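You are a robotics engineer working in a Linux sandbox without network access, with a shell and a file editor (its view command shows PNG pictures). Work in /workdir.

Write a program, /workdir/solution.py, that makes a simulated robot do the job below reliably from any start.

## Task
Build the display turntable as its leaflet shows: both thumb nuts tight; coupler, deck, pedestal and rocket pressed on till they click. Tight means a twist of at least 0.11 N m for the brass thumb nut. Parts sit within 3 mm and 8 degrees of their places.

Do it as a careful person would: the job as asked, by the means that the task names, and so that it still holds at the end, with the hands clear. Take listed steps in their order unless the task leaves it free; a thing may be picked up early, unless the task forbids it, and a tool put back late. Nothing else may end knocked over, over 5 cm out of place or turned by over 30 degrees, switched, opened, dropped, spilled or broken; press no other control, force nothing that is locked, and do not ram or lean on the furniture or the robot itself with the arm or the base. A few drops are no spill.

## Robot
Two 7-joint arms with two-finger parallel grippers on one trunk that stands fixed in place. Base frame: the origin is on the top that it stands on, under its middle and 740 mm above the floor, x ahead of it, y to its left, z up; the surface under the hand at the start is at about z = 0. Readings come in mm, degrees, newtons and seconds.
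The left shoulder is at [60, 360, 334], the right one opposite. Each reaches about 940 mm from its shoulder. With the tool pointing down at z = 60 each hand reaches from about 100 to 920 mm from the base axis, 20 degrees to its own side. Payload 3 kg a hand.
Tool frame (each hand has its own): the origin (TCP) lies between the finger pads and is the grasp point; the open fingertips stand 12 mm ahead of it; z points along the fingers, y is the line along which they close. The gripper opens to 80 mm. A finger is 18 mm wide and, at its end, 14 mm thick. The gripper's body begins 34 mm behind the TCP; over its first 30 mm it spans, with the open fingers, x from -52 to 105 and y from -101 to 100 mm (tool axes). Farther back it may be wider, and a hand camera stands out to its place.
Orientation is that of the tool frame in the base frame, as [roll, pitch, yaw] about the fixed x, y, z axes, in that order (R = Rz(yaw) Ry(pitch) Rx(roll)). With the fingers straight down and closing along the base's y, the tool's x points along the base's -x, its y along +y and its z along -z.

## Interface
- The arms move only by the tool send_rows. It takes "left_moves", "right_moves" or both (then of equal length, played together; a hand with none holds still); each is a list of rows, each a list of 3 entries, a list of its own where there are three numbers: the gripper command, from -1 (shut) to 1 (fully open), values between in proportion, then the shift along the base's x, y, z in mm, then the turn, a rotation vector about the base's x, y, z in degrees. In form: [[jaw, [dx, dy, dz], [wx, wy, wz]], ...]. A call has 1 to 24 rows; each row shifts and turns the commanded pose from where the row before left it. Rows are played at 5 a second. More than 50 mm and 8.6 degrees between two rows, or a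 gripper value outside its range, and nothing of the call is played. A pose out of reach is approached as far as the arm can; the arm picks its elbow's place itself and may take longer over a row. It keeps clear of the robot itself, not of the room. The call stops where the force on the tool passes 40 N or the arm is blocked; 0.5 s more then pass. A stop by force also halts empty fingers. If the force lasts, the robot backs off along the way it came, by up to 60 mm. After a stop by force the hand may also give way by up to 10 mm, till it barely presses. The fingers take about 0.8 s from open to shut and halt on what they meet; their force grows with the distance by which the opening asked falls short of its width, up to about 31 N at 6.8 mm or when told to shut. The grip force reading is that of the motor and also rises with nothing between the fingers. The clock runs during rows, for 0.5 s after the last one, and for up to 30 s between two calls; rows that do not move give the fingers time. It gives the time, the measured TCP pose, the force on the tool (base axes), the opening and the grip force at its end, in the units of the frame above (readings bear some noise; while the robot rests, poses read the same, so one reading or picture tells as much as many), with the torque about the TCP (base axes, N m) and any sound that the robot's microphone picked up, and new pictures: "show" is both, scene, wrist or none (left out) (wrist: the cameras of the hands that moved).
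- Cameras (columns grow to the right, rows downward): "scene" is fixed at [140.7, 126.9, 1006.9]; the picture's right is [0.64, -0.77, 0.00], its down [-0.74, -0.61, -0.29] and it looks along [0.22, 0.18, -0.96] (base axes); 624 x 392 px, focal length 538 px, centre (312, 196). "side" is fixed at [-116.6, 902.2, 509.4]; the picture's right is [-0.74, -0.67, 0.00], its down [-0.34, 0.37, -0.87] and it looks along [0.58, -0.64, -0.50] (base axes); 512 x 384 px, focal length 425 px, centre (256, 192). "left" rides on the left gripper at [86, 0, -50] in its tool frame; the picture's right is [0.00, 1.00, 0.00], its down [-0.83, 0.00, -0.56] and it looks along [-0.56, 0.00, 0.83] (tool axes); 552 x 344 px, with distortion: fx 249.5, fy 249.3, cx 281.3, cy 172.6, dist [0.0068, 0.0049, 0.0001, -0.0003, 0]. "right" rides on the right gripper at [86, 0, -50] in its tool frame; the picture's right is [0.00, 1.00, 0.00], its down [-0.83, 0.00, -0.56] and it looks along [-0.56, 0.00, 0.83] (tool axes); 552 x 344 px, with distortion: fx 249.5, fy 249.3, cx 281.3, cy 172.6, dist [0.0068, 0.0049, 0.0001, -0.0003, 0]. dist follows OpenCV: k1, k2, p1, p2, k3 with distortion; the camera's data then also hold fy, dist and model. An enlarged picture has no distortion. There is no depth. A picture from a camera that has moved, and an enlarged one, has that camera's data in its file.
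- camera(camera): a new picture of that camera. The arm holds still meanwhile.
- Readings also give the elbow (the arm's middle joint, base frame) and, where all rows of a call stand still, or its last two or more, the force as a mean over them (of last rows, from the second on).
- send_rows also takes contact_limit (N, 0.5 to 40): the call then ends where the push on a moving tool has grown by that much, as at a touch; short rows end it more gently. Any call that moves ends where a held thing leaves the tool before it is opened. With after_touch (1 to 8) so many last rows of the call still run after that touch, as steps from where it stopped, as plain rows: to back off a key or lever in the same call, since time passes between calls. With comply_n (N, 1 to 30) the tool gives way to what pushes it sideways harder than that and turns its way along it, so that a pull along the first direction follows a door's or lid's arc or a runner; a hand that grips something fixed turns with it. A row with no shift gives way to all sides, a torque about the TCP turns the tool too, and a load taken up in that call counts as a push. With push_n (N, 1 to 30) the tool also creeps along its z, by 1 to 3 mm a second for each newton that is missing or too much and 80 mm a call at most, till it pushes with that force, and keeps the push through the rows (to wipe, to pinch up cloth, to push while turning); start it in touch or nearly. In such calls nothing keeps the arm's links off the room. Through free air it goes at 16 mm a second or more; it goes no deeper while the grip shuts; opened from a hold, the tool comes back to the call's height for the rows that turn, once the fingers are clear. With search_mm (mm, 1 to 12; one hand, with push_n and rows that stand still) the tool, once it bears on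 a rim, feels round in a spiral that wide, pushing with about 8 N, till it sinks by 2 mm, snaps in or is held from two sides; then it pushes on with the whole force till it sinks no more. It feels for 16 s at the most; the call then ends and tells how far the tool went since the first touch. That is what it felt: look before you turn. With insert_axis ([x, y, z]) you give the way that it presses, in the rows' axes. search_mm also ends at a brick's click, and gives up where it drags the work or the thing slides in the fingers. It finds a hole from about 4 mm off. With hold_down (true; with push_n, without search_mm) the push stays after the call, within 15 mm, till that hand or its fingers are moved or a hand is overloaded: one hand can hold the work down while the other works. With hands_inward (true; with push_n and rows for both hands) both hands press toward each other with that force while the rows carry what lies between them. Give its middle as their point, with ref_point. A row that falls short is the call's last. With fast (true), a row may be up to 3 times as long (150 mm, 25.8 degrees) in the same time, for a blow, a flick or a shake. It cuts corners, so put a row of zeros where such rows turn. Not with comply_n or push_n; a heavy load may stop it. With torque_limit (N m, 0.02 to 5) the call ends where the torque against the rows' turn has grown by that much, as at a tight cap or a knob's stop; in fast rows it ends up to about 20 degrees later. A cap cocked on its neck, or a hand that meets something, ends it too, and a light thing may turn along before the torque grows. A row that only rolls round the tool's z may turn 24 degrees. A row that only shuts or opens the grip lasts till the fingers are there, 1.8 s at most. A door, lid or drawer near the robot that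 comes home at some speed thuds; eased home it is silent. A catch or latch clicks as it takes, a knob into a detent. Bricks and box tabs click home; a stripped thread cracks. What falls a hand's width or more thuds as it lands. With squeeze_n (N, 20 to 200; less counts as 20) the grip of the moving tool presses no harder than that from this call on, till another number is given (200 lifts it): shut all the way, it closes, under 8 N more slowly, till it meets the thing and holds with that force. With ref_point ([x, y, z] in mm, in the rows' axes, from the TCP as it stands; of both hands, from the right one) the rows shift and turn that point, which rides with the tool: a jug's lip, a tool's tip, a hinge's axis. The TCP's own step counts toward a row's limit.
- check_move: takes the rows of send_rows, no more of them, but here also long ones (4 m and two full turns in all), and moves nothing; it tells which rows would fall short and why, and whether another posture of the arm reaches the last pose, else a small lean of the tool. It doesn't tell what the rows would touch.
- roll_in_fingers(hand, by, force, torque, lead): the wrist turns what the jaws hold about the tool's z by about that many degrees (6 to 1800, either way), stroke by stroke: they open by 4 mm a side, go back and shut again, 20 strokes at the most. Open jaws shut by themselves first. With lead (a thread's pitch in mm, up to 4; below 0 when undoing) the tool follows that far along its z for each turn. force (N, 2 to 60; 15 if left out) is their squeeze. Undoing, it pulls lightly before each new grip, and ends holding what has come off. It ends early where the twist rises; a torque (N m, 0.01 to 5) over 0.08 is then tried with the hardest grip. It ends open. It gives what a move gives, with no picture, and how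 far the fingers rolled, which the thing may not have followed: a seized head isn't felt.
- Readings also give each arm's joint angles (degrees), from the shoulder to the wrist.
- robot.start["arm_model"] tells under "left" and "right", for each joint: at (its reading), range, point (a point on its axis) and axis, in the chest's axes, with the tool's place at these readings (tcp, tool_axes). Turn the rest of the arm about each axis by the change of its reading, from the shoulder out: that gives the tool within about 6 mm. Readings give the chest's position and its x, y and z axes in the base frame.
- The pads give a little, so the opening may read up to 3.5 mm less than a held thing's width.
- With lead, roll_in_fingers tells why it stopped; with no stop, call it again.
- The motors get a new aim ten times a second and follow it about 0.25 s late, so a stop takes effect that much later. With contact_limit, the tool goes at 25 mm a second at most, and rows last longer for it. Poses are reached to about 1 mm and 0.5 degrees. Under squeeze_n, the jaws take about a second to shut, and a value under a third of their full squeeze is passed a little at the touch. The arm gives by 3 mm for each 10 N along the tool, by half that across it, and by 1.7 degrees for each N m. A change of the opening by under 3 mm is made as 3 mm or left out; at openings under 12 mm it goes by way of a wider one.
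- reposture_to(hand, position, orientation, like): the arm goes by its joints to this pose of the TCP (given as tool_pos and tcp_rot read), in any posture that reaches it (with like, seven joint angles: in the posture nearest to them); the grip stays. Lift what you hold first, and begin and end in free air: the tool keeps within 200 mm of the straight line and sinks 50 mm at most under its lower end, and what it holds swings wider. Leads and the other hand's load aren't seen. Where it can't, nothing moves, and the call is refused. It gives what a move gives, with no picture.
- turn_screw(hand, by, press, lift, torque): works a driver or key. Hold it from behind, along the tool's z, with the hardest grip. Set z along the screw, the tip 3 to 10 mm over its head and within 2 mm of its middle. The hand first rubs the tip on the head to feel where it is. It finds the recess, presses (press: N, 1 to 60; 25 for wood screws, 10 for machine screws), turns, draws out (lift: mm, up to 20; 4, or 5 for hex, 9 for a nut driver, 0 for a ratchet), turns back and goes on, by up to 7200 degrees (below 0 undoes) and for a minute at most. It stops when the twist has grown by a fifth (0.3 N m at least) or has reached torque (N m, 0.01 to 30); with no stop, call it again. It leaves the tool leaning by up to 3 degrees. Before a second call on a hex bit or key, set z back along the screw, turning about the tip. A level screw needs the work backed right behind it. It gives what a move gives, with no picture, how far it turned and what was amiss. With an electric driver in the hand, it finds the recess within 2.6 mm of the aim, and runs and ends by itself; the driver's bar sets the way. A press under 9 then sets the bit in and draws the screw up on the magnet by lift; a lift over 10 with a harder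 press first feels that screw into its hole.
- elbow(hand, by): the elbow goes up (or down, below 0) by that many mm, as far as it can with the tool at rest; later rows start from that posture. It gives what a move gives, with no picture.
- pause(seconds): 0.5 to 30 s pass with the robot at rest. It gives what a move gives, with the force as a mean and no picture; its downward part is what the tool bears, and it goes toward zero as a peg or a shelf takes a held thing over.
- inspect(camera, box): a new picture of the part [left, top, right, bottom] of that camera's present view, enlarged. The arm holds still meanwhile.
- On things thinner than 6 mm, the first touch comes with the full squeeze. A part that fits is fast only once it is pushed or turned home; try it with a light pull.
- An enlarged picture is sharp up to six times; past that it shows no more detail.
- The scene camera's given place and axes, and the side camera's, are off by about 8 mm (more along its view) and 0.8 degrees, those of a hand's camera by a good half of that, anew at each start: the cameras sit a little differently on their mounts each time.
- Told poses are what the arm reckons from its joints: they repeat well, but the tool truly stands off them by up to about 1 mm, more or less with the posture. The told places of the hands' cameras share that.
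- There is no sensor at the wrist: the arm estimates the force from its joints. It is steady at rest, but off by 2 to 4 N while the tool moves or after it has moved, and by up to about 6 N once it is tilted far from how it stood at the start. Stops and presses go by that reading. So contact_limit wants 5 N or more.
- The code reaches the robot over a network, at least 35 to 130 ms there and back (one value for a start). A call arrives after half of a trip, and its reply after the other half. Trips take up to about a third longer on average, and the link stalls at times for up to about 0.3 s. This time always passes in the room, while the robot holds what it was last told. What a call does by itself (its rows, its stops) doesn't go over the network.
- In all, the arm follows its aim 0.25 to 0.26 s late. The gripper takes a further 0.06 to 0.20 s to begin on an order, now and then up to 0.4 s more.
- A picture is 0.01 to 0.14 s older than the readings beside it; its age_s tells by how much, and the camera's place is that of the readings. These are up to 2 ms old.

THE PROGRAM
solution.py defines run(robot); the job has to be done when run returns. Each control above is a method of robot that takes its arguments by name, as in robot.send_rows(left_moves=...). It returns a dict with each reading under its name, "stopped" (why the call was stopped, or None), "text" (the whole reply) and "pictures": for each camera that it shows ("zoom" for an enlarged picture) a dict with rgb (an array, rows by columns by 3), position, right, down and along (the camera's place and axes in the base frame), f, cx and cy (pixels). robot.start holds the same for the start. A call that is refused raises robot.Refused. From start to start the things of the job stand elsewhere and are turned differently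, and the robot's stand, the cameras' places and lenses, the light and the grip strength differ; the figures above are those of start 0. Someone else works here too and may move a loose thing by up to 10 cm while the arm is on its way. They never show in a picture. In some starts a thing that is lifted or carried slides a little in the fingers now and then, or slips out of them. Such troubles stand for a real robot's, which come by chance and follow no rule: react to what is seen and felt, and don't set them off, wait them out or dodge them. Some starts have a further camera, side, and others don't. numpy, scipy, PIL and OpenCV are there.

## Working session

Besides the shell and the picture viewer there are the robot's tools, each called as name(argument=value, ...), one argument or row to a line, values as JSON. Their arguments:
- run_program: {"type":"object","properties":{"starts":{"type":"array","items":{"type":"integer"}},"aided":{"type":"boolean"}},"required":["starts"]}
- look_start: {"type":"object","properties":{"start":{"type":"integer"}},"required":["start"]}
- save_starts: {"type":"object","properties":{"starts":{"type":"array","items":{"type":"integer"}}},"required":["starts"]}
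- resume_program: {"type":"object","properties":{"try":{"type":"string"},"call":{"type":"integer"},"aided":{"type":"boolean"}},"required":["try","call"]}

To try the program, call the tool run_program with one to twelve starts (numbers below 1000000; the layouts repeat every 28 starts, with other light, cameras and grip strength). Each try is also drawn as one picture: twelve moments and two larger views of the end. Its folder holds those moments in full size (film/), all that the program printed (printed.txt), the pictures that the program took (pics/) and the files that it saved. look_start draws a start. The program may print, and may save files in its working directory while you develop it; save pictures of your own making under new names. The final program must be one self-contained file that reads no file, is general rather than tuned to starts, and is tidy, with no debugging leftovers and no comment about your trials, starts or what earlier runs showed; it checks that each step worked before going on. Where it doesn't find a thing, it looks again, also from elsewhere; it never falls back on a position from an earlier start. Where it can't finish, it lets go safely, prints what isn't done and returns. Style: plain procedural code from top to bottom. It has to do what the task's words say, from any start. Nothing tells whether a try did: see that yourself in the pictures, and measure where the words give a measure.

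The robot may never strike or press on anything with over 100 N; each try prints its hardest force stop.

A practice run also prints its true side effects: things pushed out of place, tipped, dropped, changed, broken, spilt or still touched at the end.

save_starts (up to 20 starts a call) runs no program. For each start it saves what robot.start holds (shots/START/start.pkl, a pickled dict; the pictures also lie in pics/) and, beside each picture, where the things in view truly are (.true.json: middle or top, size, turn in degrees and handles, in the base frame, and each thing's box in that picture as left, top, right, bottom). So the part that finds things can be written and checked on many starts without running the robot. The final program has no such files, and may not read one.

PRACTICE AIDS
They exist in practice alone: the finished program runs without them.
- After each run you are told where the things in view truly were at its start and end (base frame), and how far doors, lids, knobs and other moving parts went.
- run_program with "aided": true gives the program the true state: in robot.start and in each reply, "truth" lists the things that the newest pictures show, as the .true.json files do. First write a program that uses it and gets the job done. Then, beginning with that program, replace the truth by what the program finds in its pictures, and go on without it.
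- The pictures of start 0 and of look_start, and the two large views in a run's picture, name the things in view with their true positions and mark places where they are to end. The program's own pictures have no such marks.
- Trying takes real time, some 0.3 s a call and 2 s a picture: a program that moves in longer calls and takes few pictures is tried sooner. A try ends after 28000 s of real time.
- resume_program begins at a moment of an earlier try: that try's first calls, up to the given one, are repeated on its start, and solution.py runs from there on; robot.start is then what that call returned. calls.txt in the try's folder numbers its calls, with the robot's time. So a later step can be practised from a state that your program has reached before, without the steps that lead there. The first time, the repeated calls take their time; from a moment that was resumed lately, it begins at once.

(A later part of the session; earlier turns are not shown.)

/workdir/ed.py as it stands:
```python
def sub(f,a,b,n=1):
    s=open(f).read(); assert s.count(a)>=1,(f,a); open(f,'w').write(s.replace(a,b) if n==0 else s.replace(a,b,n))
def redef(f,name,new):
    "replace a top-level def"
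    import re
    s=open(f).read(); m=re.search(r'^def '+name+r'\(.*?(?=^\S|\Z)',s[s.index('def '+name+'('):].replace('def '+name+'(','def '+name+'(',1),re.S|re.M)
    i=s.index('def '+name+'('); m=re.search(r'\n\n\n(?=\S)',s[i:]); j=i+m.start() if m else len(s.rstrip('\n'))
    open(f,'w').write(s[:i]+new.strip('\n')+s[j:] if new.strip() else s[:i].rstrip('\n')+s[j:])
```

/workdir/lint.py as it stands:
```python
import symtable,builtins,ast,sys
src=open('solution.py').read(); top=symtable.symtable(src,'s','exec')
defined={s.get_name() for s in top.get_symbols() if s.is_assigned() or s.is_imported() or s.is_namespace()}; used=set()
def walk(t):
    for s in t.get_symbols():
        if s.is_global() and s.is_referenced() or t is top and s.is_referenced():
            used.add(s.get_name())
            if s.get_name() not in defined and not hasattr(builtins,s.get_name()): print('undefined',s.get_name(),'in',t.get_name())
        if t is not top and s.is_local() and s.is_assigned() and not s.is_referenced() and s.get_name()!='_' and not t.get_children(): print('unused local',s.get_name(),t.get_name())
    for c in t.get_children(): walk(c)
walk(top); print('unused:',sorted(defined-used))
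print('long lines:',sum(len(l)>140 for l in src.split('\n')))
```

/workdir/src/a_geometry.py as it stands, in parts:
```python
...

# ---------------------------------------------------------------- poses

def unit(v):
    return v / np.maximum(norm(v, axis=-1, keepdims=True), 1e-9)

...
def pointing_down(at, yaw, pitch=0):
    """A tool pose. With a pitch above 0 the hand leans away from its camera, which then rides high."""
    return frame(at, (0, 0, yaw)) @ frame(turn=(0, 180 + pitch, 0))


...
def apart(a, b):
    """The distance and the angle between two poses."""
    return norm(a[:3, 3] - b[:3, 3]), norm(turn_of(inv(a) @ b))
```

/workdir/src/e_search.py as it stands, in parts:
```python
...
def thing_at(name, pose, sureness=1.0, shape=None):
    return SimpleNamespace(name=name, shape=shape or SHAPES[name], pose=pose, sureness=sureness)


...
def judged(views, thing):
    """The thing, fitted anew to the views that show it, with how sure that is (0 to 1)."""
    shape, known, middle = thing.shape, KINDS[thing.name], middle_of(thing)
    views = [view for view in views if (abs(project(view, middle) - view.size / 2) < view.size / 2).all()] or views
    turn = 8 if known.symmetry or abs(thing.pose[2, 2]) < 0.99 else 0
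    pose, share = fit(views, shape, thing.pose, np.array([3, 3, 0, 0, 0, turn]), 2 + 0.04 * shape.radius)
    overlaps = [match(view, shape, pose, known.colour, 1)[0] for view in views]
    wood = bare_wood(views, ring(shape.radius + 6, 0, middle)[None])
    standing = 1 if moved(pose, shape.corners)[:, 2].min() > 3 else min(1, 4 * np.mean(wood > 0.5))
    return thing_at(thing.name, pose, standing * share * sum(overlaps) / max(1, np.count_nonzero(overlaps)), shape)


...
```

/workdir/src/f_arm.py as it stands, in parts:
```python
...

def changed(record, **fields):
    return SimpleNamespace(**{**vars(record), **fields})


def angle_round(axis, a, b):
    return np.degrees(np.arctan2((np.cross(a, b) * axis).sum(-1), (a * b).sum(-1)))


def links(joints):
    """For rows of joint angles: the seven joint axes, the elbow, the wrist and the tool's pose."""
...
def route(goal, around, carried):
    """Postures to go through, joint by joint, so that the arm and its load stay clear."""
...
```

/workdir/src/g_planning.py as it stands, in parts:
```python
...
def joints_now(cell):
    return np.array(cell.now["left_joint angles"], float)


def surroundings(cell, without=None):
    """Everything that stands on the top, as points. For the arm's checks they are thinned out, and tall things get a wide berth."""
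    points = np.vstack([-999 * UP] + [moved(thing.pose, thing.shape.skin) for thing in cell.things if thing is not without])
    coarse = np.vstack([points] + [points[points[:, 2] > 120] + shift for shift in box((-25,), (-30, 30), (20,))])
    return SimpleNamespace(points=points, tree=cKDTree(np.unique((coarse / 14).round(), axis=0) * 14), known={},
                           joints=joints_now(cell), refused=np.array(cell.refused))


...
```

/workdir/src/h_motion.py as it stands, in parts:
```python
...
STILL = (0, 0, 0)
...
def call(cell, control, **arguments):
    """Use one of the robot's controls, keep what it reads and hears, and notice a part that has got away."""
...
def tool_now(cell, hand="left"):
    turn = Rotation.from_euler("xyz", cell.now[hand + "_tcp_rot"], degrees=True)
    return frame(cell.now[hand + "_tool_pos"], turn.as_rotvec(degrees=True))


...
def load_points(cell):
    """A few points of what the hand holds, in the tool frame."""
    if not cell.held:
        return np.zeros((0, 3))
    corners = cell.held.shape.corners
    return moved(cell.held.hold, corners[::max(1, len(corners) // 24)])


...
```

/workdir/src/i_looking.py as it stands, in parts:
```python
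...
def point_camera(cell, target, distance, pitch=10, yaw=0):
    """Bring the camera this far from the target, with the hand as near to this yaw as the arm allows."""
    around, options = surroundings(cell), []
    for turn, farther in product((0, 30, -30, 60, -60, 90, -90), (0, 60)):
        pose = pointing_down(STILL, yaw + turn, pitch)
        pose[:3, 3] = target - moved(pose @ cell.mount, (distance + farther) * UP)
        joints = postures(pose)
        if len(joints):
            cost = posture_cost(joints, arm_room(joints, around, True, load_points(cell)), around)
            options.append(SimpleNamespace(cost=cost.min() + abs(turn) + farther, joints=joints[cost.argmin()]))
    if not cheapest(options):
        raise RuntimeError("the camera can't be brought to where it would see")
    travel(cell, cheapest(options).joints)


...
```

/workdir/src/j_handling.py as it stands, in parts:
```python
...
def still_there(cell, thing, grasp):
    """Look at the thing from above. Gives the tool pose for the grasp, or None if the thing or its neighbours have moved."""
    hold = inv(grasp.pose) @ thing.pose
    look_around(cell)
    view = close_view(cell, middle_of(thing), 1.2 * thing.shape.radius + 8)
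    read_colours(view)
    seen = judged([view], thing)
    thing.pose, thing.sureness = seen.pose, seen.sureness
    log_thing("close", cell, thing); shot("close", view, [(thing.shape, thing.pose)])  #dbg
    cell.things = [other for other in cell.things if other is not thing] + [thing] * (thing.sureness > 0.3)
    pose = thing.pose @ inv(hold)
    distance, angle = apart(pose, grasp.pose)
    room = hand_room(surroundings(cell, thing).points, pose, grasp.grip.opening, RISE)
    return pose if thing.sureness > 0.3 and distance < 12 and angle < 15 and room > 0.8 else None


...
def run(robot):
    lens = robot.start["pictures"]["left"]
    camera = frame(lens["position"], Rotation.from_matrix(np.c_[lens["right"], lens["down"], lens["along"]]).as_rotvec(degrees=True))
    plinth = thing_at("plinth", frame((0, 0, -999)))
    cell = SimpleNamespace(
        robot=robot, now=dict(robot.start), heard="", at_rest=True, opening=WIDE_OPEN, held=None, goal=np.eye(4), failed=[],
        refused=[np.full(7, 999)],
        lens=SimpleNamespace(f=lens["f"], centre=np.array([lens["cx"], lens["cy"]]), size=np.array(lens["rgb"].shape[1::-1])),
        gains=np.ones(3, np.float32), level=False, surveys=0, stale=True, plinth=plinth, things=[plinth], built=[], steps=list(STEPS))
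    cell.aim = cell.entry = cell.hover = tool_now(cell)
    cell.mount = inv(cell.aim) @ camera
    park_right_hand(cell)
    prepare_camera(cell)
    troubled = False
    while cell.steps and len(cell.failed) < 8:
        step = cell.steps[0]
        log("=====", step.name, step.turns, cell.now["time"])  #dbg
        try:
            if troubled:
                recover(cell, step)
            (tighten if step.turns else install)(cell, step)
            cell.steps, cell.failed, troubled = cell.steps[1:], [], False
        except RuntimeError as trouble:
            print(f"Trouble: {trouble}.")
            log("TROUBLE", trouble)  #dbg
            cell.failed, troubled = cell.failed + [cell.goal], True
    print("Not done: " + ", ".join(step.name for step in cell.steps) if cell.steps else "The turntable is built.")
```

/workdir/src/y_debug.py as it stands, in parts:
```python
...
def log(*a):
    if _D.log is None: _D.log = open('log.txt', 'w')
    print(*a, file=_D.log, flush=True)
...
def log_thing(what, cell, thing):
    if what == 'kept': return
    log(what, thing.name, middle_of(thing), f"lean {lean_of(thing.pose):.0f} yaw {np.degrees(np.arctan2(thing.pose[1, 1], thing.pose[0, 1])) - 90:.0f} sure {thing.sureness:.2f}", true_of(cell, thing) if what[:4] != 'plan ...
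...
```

```bash
cd /workdir && export OMP_NUM_THREADS=1 OPENBLAS_NUM_THREADS=1
python - <<'EOF'
from ed import *
f='src/h_motion.py'
redef(f,'travel','''
def swing(cell, joints, halvings=4):
    """One move by the joints. With a load the robot refuses moves that tilt it on the way, so these are cut in halves."""
    pose = links(joints[None])[3][0]
    orientation = Rotation.from_matrix(pose[:3, :3]).as_euler("xyz", degrees=True)
    try:
        call(cell, "reposture_to", hand="left", position=pose[:3, 3].tolist(), orientation=orientation.tolist(), like=joints.tolist())
    except RuntimeError as trouble:
        log("refused", joints_now(cell).round(), joints.round(), halvings, trouble)  #dbg
        if not isinstance(trouble.__cause__, cell.robot.Refused):
            raise
        if not (halvings and cell.held):
            cell.refused.append(joints)
            raise
        swing(cell, (joints_now(cell) + joints) / 2, halvings - 1)
        return swing(cell, joints, halvings - 1)
    distance, angle = apart(tool_now(cell), pose)
    cell.aim = cell.entry = cell.hover = pose if distance < 3 else tool_now(cell)
    if distance > 20 or angle > 10:
        raise RuntimeError("the arm has stopped short")


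def travel(cell, goal):
    """Take the arm through free air to this posture."""
    for joints in route(goal, surroundings(cell), load_points(cell)):
        swing(cell, joints)
''')
f='src/i_looking.py'
sub(f,'''    for turn, farther in product((0, 30, -30, 60, -60, 90, -90), (0, 60)):
        pose = pointing_down(STILL, yaw + turn, pitch)''','''    for turn, flatter, farther in product(range(-150, 181, 30), (0, 20), (0, 60)):
        pose = pointing_down(STILL, yaw + turn, pitch - flatter)''')
sub(f,'abs(turn) + farther','abs(turn) + 2 * flatter + farther')
f='src/e_search.py'
sub(f,'''    return thing_at(thing.name, pose, standing * share * sum(overlaps) / max(1, np.count_nonzero(overlaps)), shape)''',
'''    return changed(thing, pose=pose, share=share, sureness=standing * share * sum(overlaps) / max(1, np.count_nonzero(overlaps)))''')
redef('src/f_arm.py','changed','')
sub('src/a_geometry.py','''

# ---------------------------------------------------------------- poses
''','''

def changed(record, **fields):
    return SimpleNamespace(**{**vars(record), **fields})


# ---------------------------------------------------------------- poses
''')
f='src/j_handling.py'
sub(f,'''    log_thing("close", cell, thing);''','''    log_thing(f"close {seen.share:.2f}", cell, thing);''')
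sub(f,'''    cell.things = [other for other in cell.things if other is not thing] + [thing] * (thing.sureness > 0.3)''','''    there = seen.share > 0.5 and seen.sureness > 0.15
    cell.things = [other for other in cell.things if other is not thing] + [thing] * there''')
sub(f,'if thing.sureness > 0.3 and distance','if there and distance')
sub(f,'len(cell.failed) < 8','len(cell.failed) < 3')
EOF
./build.sh && python lint.py | tail -2
```

```text
1607 solution.py
unused: ['NUT_LOOSE', '_os', 'run']
long lines: 15
```

run_program(
  starts=[63,69,84,86],
  aided=true,
)

```text
start 63: the program ran to its end; ended at 1056 s after 637 calls; force stops 0; side effects: none; picture: runs/039_start63/film.png
truly, at the start (base frame, mm): square turntable plinth middle [290.0, 120.0, 28.0], turned -90.0 degrees; teal gear motor middle [245.0, 264.0, 18.0], turned -90.0 degrees; nylon spacer middle [418.0, 269.0, 10.0], turned 96.0 degrees; nylon spacer middle [440.0, 327.0, 10.0], turned 126.0 degrees; roller post middle [389.0, 294.0, 21.0], turned -90.0 degrees; roller post middle [451.0, 113.0, 21.0], turned 23.0 degrees; roller post middle [386.0, 411.0, 21.0], turned -13.0 degrees; roller post middle [407.0, 102.0, 21.0], turned -153.0 degrees; brass thumb nut middle [439.0, 179.0, 7.0], turned 12.0 degrees; brass thumb nut middle [427.0, -30.0, 7.0], turned -96.0 degrees; cross coupler middle [212.0, 365.0, 13.0], turned -50.0 degrees; round card deck middle [267.0, -112.0, 10.0], turned -101.0 degrees; round pedestal middle [429.0, 41.0, 21.0], turned -141.0 degrees; model rocket middle [407.0, -155.0, 15.0], turned 95.0 degrees; turntable leaflet middle [584.0, 120.0, 133.0], turned -90.0 degrees; pin rack middle [340.0, 325.0, 7.0], turned -90.0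 degrees
truly, at the end (base frame, mm): square turntable plinth middle [289.0, 122.0, 28.0], turned -96.0 degrees; teal gear motor middle [287.0, 97.0, 46.0], turned -96.0 degrees; nylon spacer middle [256.0, 113.0, 37.0], turned 75.0 degrees; nylon spacer middle [319.0, 105.0, 37.0], turned 74.0 degrees; roller post middle [332.0, 69.0, 48.0], turned -141.0 degrees; roller post middle [247.0, 175.0, 48.0], turned -141.0 degrees; roller post middle [236.0, 80.0, 48.0], turned 129.0 degrees; roller post middle [343.0, 165.0, 48.0], turned 129.0 degrees; brass thumb nut middle [256.0, 112.0, 55.0], turned 5.0 degrees; brass thumb nut middle [319.0, 105.0, 55.0], turned -123.0 degrees; cross coupler middle [290.0, 122.0, 68.0], turned -96.0 degrees; round card deck middle [290.0, 122.0, 79.0], turned -123.0 degrees; round pedestal middle [290.0, 122.0, 93.0], turned -118.0 degrees; model rocket middle [290.0, 122.0, 146.0], turned -6.0 degrees; pin rack middle [340.0, 325.0, 7.0], turned -90.0 degrees; turntable leaflet middle [584.0, 120.0, 133.0], turned -90.0 degrees
Trouble: the motor is not home on its seat.
The turntable is built.

start 69: the program ran to its end; ended at 769 s after 433 calls; force stops 0; side effects: none; picture: runs/039_start69/film.png
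truly, at the start (base frame, mm): square turntable plinth middle [340.0, 170.0, 28.0], turned -90.0 degrees; teal gear motor middle [312.0, 325.0, 18.0], turned -84.0 degrees; nylon spacer middle [267.0, 414.0, 10.0], turned -109.0 degrees; nylon spacer middle [431.0, 293.0, 10.0], turned -140.0 degrees; roller post middle [472.0, 366.0, 21.0], turned 95.0 degrees; roller post middle [477.0, 126.0, 21.0], turned -60.0 degrees; roller post middle [208.0, 234.0, 21.0], turned 71.0 degrees; roller post middle [233.0, 300.0, 21.0], turned -21.0 degrees; brass thumb nut middle [502.0, 237.0, 7.0], turned -53.0 degrees; brass thumb nut middle [503.0, 300.0, 7.0], turned -172.0 degrees; cross coupler middle [189.0, 464.0, 13.0], turned -153.0 degrees; round card deck middle [289.0, -38.0, 10.0], turned -97.0 degrees; round pedestal middle [483.0, 33.0, 21.0], turned -88.0 degrees; model rocket middle [470.0, -105.0, 15.0], turned 39.0 degrees; turntable leaflet middle [634.0, 170.0, 133.0], turned -90.0 degrees; pin rack middle [390.0, 375.0, 7.0], turned -90.0 degrees
truly, at the end (base frame, mm): square turntable plinth middle [348.0, 183.0, 28.0], turned -115.0 degrees; teal gear motor middle [336.0, 160.0, 46.0], turned -115.0 degrees; nylon spacer middle [313.0, 184.0, 37.0], turned -91.0 degrees; nylon spacer middle [371.0, 157.0, 37.0], turned 164.0 degrees; roller post middle [472.0, 366.0, 21.0], turned 95.0 degrees; roller post middle [477.0, 126.0, 21.0], turned -60.0 degrees; roller post middle [208.0, 234.0, 21.0], turned 71.0 degrees; roller post middle [233.0, 300.0, 21.0], turned -21.0 degrees; brass thumb nut middle [313.0, 184.0, 59.0], turned -52.0 degrees; brass thumb nut middle [370.0, 156.0, 55.0], turned 124.0 degrees; cross coupler middle [189.0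, 464.0, 13.0], turned -153.0 degrees; round card deck middle [289.0, -38.0, 10.0], turned -97.0 degrees; round pedestal middle [483.0, 33.0, 21.0], turned -88.0 degrees; model rocket middle [470.0, -105.0, 15.0], turned 39.0 degrees; turntable leaflet middle [634.0, 170.0, 133.0], turned -90.0 degrees; pin rack middle [390.0, 375.0, 7.0], turned -90.0 degrees
Trouble: the motor is not home on its seat.
Trouble: the nut has slipped out of the fingers.
Trouble: the nut is not to be seen on its stud.
Trouble: the nut is not to be seen on its stud.
Trouble: the nut is not to be seen on its stud.
Not done: nut, nut, nut, post, post, post, post, coupler, deck, pedestal, rocket

start 84: the program ran to its end; ended at 1325 s after 746 calls; force stops 0; side effects: rig white lead a is still touched; picture: runs/039_start84/film.png
truly, at the start (base frame, mm): square turntable plinth middle [332.0, 261.0, 28.0], turned -92.0 degrees; teal gear motor middle [295.0, 414.0, 18.0], turned -90.0 degrees; nylon spacer middle [469.0, 552.0, 10.0], turned 31.0 degrees; nylon spacer middle [475.0, 485.0, 10.0], turned -8.0 degrees; roller post middle [450.0, 336.0, 21.0], turned 97.0 degrees; roller post middle [493.0, 404.0, 21.0], turned -63.0 degrees; roller post middle [517.0, 515.0, 21.0], turned 80.0 degrees; roller post middle [462.0, 281.0, 21.0], turned -166.0 degrees; brass thumb nut middle [448.0, 423.0, 7.0], turned -144.0 degrees; brass thumb nut middle [338.0, 487.0, 7.0], turned 136.0 degrees; cross coupler middle [150.0, 502.0, 13.0], turned 68.0 degrees; round card deck middle [353.0, 38.0, 10.0], turned -79.0 degrees; round pedestal middle [472.0, 229.0, 21.0], turned -166.0 degrees; model rocket middle [523.0, 0.0, 13.0], turned 60.0 degrees; pin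 rack middle [390.0, 475.0, 7.0], turned -90.0 degrees; turntable leaflet middle [634.0, 270.0, 133.0], turned -90.0 degrees
truly, at the end (base frame, mm): square turntable plinth middle [333.0, 261.0, 28.0], turned -94.0 degrees; teal gear motor middle [332.0, 235.0, 46.0], turned -94.0 degrees; nylon spacer middle [364.0, 245.0, 37.0], turned 11.0 degrees; nylon spacer middle [301.0, 250.0, 37.0], turned 93.0 degrees; roller post middle [289.0, 312.0, 48.0], turned -139.0 degrees; roller post middle [378.0, 210.0, 48.0], turned -139.0 degrees; roller post middle [384.0, 305.0, 48.0], turned 131.0 degrees; roller post middle [282.0, 217.0, 48.0], turned -49.0 degrees; brass thumb nut middle [301.0, 249.0, 55.0], turned -70.0 degrees; brass thumb nut middle [364.0, 245.0, 55.0], turned -25.0 degrees; cross coupler middle [333.0, 261.0, 68.0], turned -4.0 degrees; round card deck middle [333.0, 261.0, 79.0], turned -9.0 degrees; round pedestal middle [333.0, 261.0, 93.0], turned -125.0 degrees; model rocket middle [423.0, -231.0, 13.0], turned -2.0 degrees; white banana plug middle [444.0, -218.0, 6.0], turned 5.0 degrees; blue banana plug middle [394.0, -218.0, 6.0], turned 0.0 degrees
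Trouble: the fingers have not closed on the motor as they should.
Trouble: the rocket has slipped out of the fingers.
Trouble: something is in the way of the fingers at the rocket.
Trouble: something is in the way of the fingers at the rocket.
Not done: rocket

start 86: the program ran to its end; ended at 507 s after 280 calls; force stops 0; side effects: none; picture: runs/039_start86/film.png
truly, at the start (base frame, mm): square turntable plinth middle [279.0, 314.0, 28.0], turned -95.0 degrees; teal gear motor middle [245.0, 464.0, 18.0], turned -90.0 degrees; nylon spacer middle [411.0, 365.0, 10.0], turned 105.0 degrees; nylon spacer middle [425.0, 541.0, 10.0], turned 5.0 degrees; roller post middle [469.0, 560.0, 21.0], turned 65.0 degrees; roller post middle [410.0, 321.0, 21.0], turned 1.0 degrees; roller post middle [301.0, 595.0, 21.0], turned -88.0 degrees; roller post middle [463.0, 302.0, 21.0], turned -25.0 degrees; brass thumb nut middle [390.0, 449.0, 7.0], turned 155.0 degrees; brass thumb nut middle [447.0, 426.0, 7.0], turned 21.0 degrees; cross coupler middle [104.0, 487.0, 13.0], turned 44.0 degrees; round card deck middle [206.0, 89.0, 10.0], turned -93.0 degrees; round pedestal middle [422.0, 221.0, 21.0], turned -93.0 degrees; model rocket middle [429.0, 73.0, 13.0], turned -124.0 degrees; turntable leaflet middle [584.0, 320.0, 133.0], turned -90.0 degrees; pin rack middle [340.0, 525.0, 7.0], turned -90.0 degrees
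truly, at the end (base frame, mm): square turntable plinth middle [280.0, 316.0, 28.0], turned -99.0 degrees; teal gear motor middle [276.0, 291.0, 46.0], turned -99.0 degrees; nylon spacer middle [246.0, 307.0, 37.0], turned 64.0 degrees; nylon spacer middle [308.0, 298.0, 37.0], turned 134.0 degrees; roller post middle [469.0, 560.0, 21.0], turned 65.0 degrees; roller post middle [410.0, 321.0, 21.0], turned 1.0 degrees; roller post middle [301.0, 595.0, 21.0], turned -88.0 degrees; roller post middle [463.0, 302.0, 21.0], turned -25.0 degrees; brass thumb nut middle [309.0, 297.0, 55.0], turned -136.0 degrees; brass thumb nut middle [246.0, 307.0, 59.0], turned -151.0 degrees; cross coupler middle [104.0, 487.0, 13.0], turned 44.0 degrees; round card deck middle [206.0, 89.0, 10.0], turned -93.0 degrees; round pedestal middle [422.0, 221.0, 21.0], turned -93.0 degrees; model rocket middle [429.0, 73.0, 13.0], turned -124.0 degrees; pin rack middle [340.0, 525.0, 7.0], turned -90.0 degrees; turntable leaflet middle [584.0, 320.0, 133.0], turned -90.0 degrees
Trouble: something is in the way of the fingers at the nut.
Trouble: something is in the way of the fingers at the nut.
Trouble: something is in the way of the fingers at the nut.
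Not done: nut, nut, post, post, post, post, coupler, deck, pedestal, rocket
```

```bash
cd /workdir
cat > lg.sh <<'EOF'
#!/bin/bash
# lg.sh run start from to [width]: log between call numbers
awk -v a=$3 -v b=$4 '/^  #/{n=substr($1,2)+0} n>=a&&n<=b&&!/off aim/' runs/$1_start$2/log.txt | sed -E 's/ r[0-9]+ / /; s/\{.contact_limit.: ([0-9]+)\}/c\1/; s/\{.push_n.: ([0-9]+)\}/P\1/; s/, /,/g; s/ +/ /g; s/ dq .*\]//; s/\[ /[/g' | cut -c1-${5:-170}
EOF
chmod +x lg.sh; for s in 63 69; do grep -n "^=====\|TROUBLE" runs/039_start$s/log.txt | tr '\n' ';' | sed 's/===== //g; s/False//g'; echo; done; awk '/===== nut True/{c++} c==1' runs/039_start69/log.txt | grep -v "off aim" | sed -E 's/ r[0-9]+ / /; s/, /,/g' | cut -c1-230 | head -60
```

```text
6:spacer  9.6;82:spacer  96.8;129:motor  140.0;178:TROUBLE the motor is not home on its seat;179:motor  183.5;229:nut  223.1;275:nut  261.1;323:nut True 306.3;370:nut True 445.5;421:nut True 601.4;449:post  644.5;495:post  679.9;541:post  717.3;588:post  762.4;635:coupler  810.2;722:deck  916.8;770:pedestal  957.3;822:rocket  1006.9;
6:spacer  10.1;82:spacer  98.6;202:motor  266.7;250:TROUBLE the motor is not home on its seat;251:motor  312.1;303:nut  356.0;351:nut  398.4;372:TROUBLE the nut has slipped out of the fingers;373:nut  417.6;460:nut True 551.4;520:TROUBLE the nut is not to be seen on its stud;521:nut True 729.4;535:TROUBLE the nut is not to be seen on its stud;536:nut True 749.3;550:TROUBLE the nut is not to be seen on its stud;
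===== nut True 551.4
strokes 120 [370.42 156.55  68.29 171.19  55.62  -0.  ] [  -8.  -18.   46.  160.   23.   35. -127.]
  #356 t553.5 repo0 [371.0,156.1,174.8] [179.8,0.1,35.9] F[-0.7,0.1,2.6] w79.7 g0.1 dq 3 dp [ 0.58 -0.45 -0.2 ] 
  #357 t554.5 send2 [370.5,157.0,138.1] [179.8,0.1,35.9] F[0.4,1.8,2.1] w79.7 g0.0 
track [339.02 169.82  -0.02  -0.     0.   -89.88] 0.91 T[339.0,170.0,28.0] y-90.0 t0 d0.4
seen nut [-0.11 -0.09 -1.05  0.   -0.    0.  ] [0.42,0.81,0.8] T[371.0,156.0,59.0] y169.0 t0 d0.6
sharpen [ 0.18  0.31 -0.  ] 0.45
  #362 t557.6 send1 [370.1,157.0,138.0] [179.8,0.1,35.9] F[0.3,0.6,1.9] w24.3 g0.1 
  #363 t558.5 send2 [370.6,155.8,93.8] [-180.0,0.1,35.9] F[-1.7,0.5,1.2] w24.3 g0.0 
  #364 t560.5 send7{'contact_limit': 9} [370.6,156.3,67.5] [-180.0,0.1,35.9] F[-0.7,-1.1,0.6] w24.3 g0.1 
  #365 t567.6 send24 [371.1,155.9,68.3] [-179.9,-0.1,36.2] F[-0.9,-1.1,3.3] w23.8 g0.0 
  #366 t574.4 send24 [371.4,156.3,68.1] [179.7,0.0,36.3] F[0.5,0.0,1.3] w23.8 g0.2 
  #367 t581.0 send24 [371.2,156.4,68.0] [179.9,0.1,36.5] F[-0.8,1.9,2.6] w23.8 g0.1 
  #368 t587.6 send24 [370.8,156.2,67.6] [-179.8,-0.1,36.4] F[1.4,2.0,2.7] w24.0 g0.0 
  #369 t594.4 send24 [370.9,156.3,68.1] [-179.9,0.1,36.1] F[0.7,-1.6,1.5] w23.8 g0.1 
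  #370 t601.0 send24 [370.9,156.2,68.4] [180.0,0.0,36.3] F[-0.5,0.1,2.2] w23.8 g0.1 
  #371 t608.2 roll0{'by': 110} [370.4,156.4,67.9] [-179.8,0.0,-74.3] F[-1.5,0.9,1.8] w27.8 g0.1 fingers rolled: 110.0; strokes: 2
  #372 t612.0 send16 [370.7,156.4,65.4] [179.9,-0.1,36.4] F[-2.3,-0.7,3.1] w23.8 g0.0 
  #373 t619.5 roll0{'by': 110} [369.7,156.8,66.5] [-180.0,0.0,-74.1] F[-0.9,0.0,0.3] w27.8 g0.0 fingers rolled: 110.0; strokes: 2
  #374 t623.3 send16 [371.7,156.8,64.7] [-180.0,-0.2,36.2] F[-1.0,0.6,1.0] w24.0 g0.0 
  #375 t630.5 roll0{'by': 110} [370.3,156.1,64.2] [-179.8,0.2,-73.9] F[0.2,-1.0,0.0] w27.8 g0.0 fingers rolled: 110.0; strokes: 2
  #376 t634.3 send16 [370.9,156.2,64.4] [179.8,-0.2,36.0] F[-0.3,2.0,1.4] w23.8 g0.1 
  #377 t641.8 roll0{'by': 110} [370.5,156.8,65.1] [179.9,0.0,-74.1] F[-1.1,1.4,0.4] w27.8 g0.0 fingers rolled: 110.0; strokes: 2
  #378 t645.7 send16 [370.6,156.9,63.0] [-179.9,0.0,35.8] F[-0.7,1.2,3.2] w23.8 g0.1 
  #379 t652.9 roll0{'by': 110} [370.2,157.0,63.8] [-180.0,0.1,-74.2] F[-1.1,-1.5,-1.5] w27.8 g0.0 fingers rolled: 110.0; strokes: 2
  #380 t656.7 send16 [370.2,156.7,63.8] [-179.8,0.2,35.8] F[1.3,-0.8,1.4] w24.0 g0.0 
  #381 t663.9 roll0{'by': 110} [370.0,157.4,64.5] [179.9,0.0,-74.4] F[-1.8,-0.1,-0.7] w27.8 g0.1 fingers rolled: 110.0; strokes: 2
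  #382 t667.7 send16 [370.1,155.2,63.9] [-179.9,0.1,36.2] F[0.7,-1.5,2.4] w23.8 g0.1 
  #383 t675.2 roll0{'by': 110} [369.4,156.9,64.6] [-179.7,0.0,-74.0] F[-1.4,1.5,1.8] w27.8 g0.2 fingers rolled: 110.0; strokes: 2
  #384 t679.0 send16 [371.3,157.1,63.3] [179.7,0.1,36.0] F[-1.1,2.1,2.7] w23.8 g0.1 
  #385 t692.2 roll0{'by': 110} [371.3,157.7,63.1] [-180.0,0.0,8.4] F[-0.8,0.7,2.1] w27.8 g0.1 fingers rolled: 21.0; strokes: 2; stopped: the twist at the wrist rose to the torque asked for
  #386 t693.6 send4 [370.6,155.9,63.6] [-180.0,0.1,36.1] F[-1.4,0.1,-0.9] w23.8 g0.1 
  #387 t706.7 roll0{'by': 110} [369.8,156.4,63.2] [-180.0,0.2,17.9] F[-0.2,1.8,1.2] w27.8 g0.2 fingers rolled: 17.0; strokes: 2; stopped: the twist at the wrist rose to the torque asked for
  #388 t707.9 send3 [371.1,156.1,63.7] [180.0,0.3,35.9] F[-1.7,-0.4,0.9] w23.8 g0.1 
  #389 t709.0 send3 [370.0,156.5,79.6] [-179.9,0.0,36.1] F[-0.6,0.8,-0.5] w23.8 g0.1 
  #390 t710.2 send3 [370.4,156.2,138.3] [180.0,0.0,36.1] F[1.1,-0.7,1.8] w23.8 g0.0 
  #391 t711.6 send1 [370.5,156.2,138.1] [-179.9,0.0,36.1] F[1.4,-0.7,1.6] w79.9 g0.0 
track [336.74 170.4   -0.24  -0.     0.   -89.49] 0.21 T[348.0,183.0,28.0] y-115.0 t0 d15.6
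  #394 t713.8 send2 [369.8,156.6,175.2] [180.0,0.0,36.1] F[-0.3,1.6,-0.6] w79.9 g0.0 
  #395 t718.5 repo0 [357.7,153.5,189.5] [-179.8,-10.0,-179.8] F[0.5,-2.0,0.6] w79.9 g0.1 dq 1 dp [ 0.3  -0.08 -0.14] 
track [337.26 170.11   0.09  -0.     0.   -90.4 ] 0.18 T[348.0,183.0,28.0] y-115.0 t0 d15.6
  #398 t722.5 repo0 [373.2,143.1,189.1] [179.9,-10.1,-90.0] F[-2.3,0.4,0.6] w79.9 g0.1 dq 1 dp [-0.16  0.23 -0.54] 
track [338.33 168.61   0.09  -0.     0.   -90.15] 0.24 T[348.0,183.0,28.0] y-115.0 t0 d15.6
  #401 t728.3 repo0 [368.4,169.1,189.1] [-179.9,-10.0,89.6] F[-1.4,0.4,3.0] w79.9 g0.0 dq 1 dp [ 0.3  -0.44 -0.54] 
track [338.43 172.36   0.18  -0.     0.   -90.09] 0.22 T[348.0,183.0,28.0] y-115.0 t0 d15.6
TROUBLE the nut is not to be seen on its stud
```

```bash
cd /workdir; wc -l src/*.py; ls runs | tail -8
```

```text
   64 src/a_geometry.py
  126 src/b_shapes.py
   94 src/c_vision.py
   54 src/d_parts.py
  218 src/e_search.py
  192 src/f_arm.py
  185 src/g_planning.py
  126 src/h_motion.py
  248 src/i_looking.py
  265 src/j_handling.py
   35 src/y_debug.py
 1607 total
035_start86
036_start84
037_start84
038_start84
039_start63
039_start69
039_start84
039_start86
```

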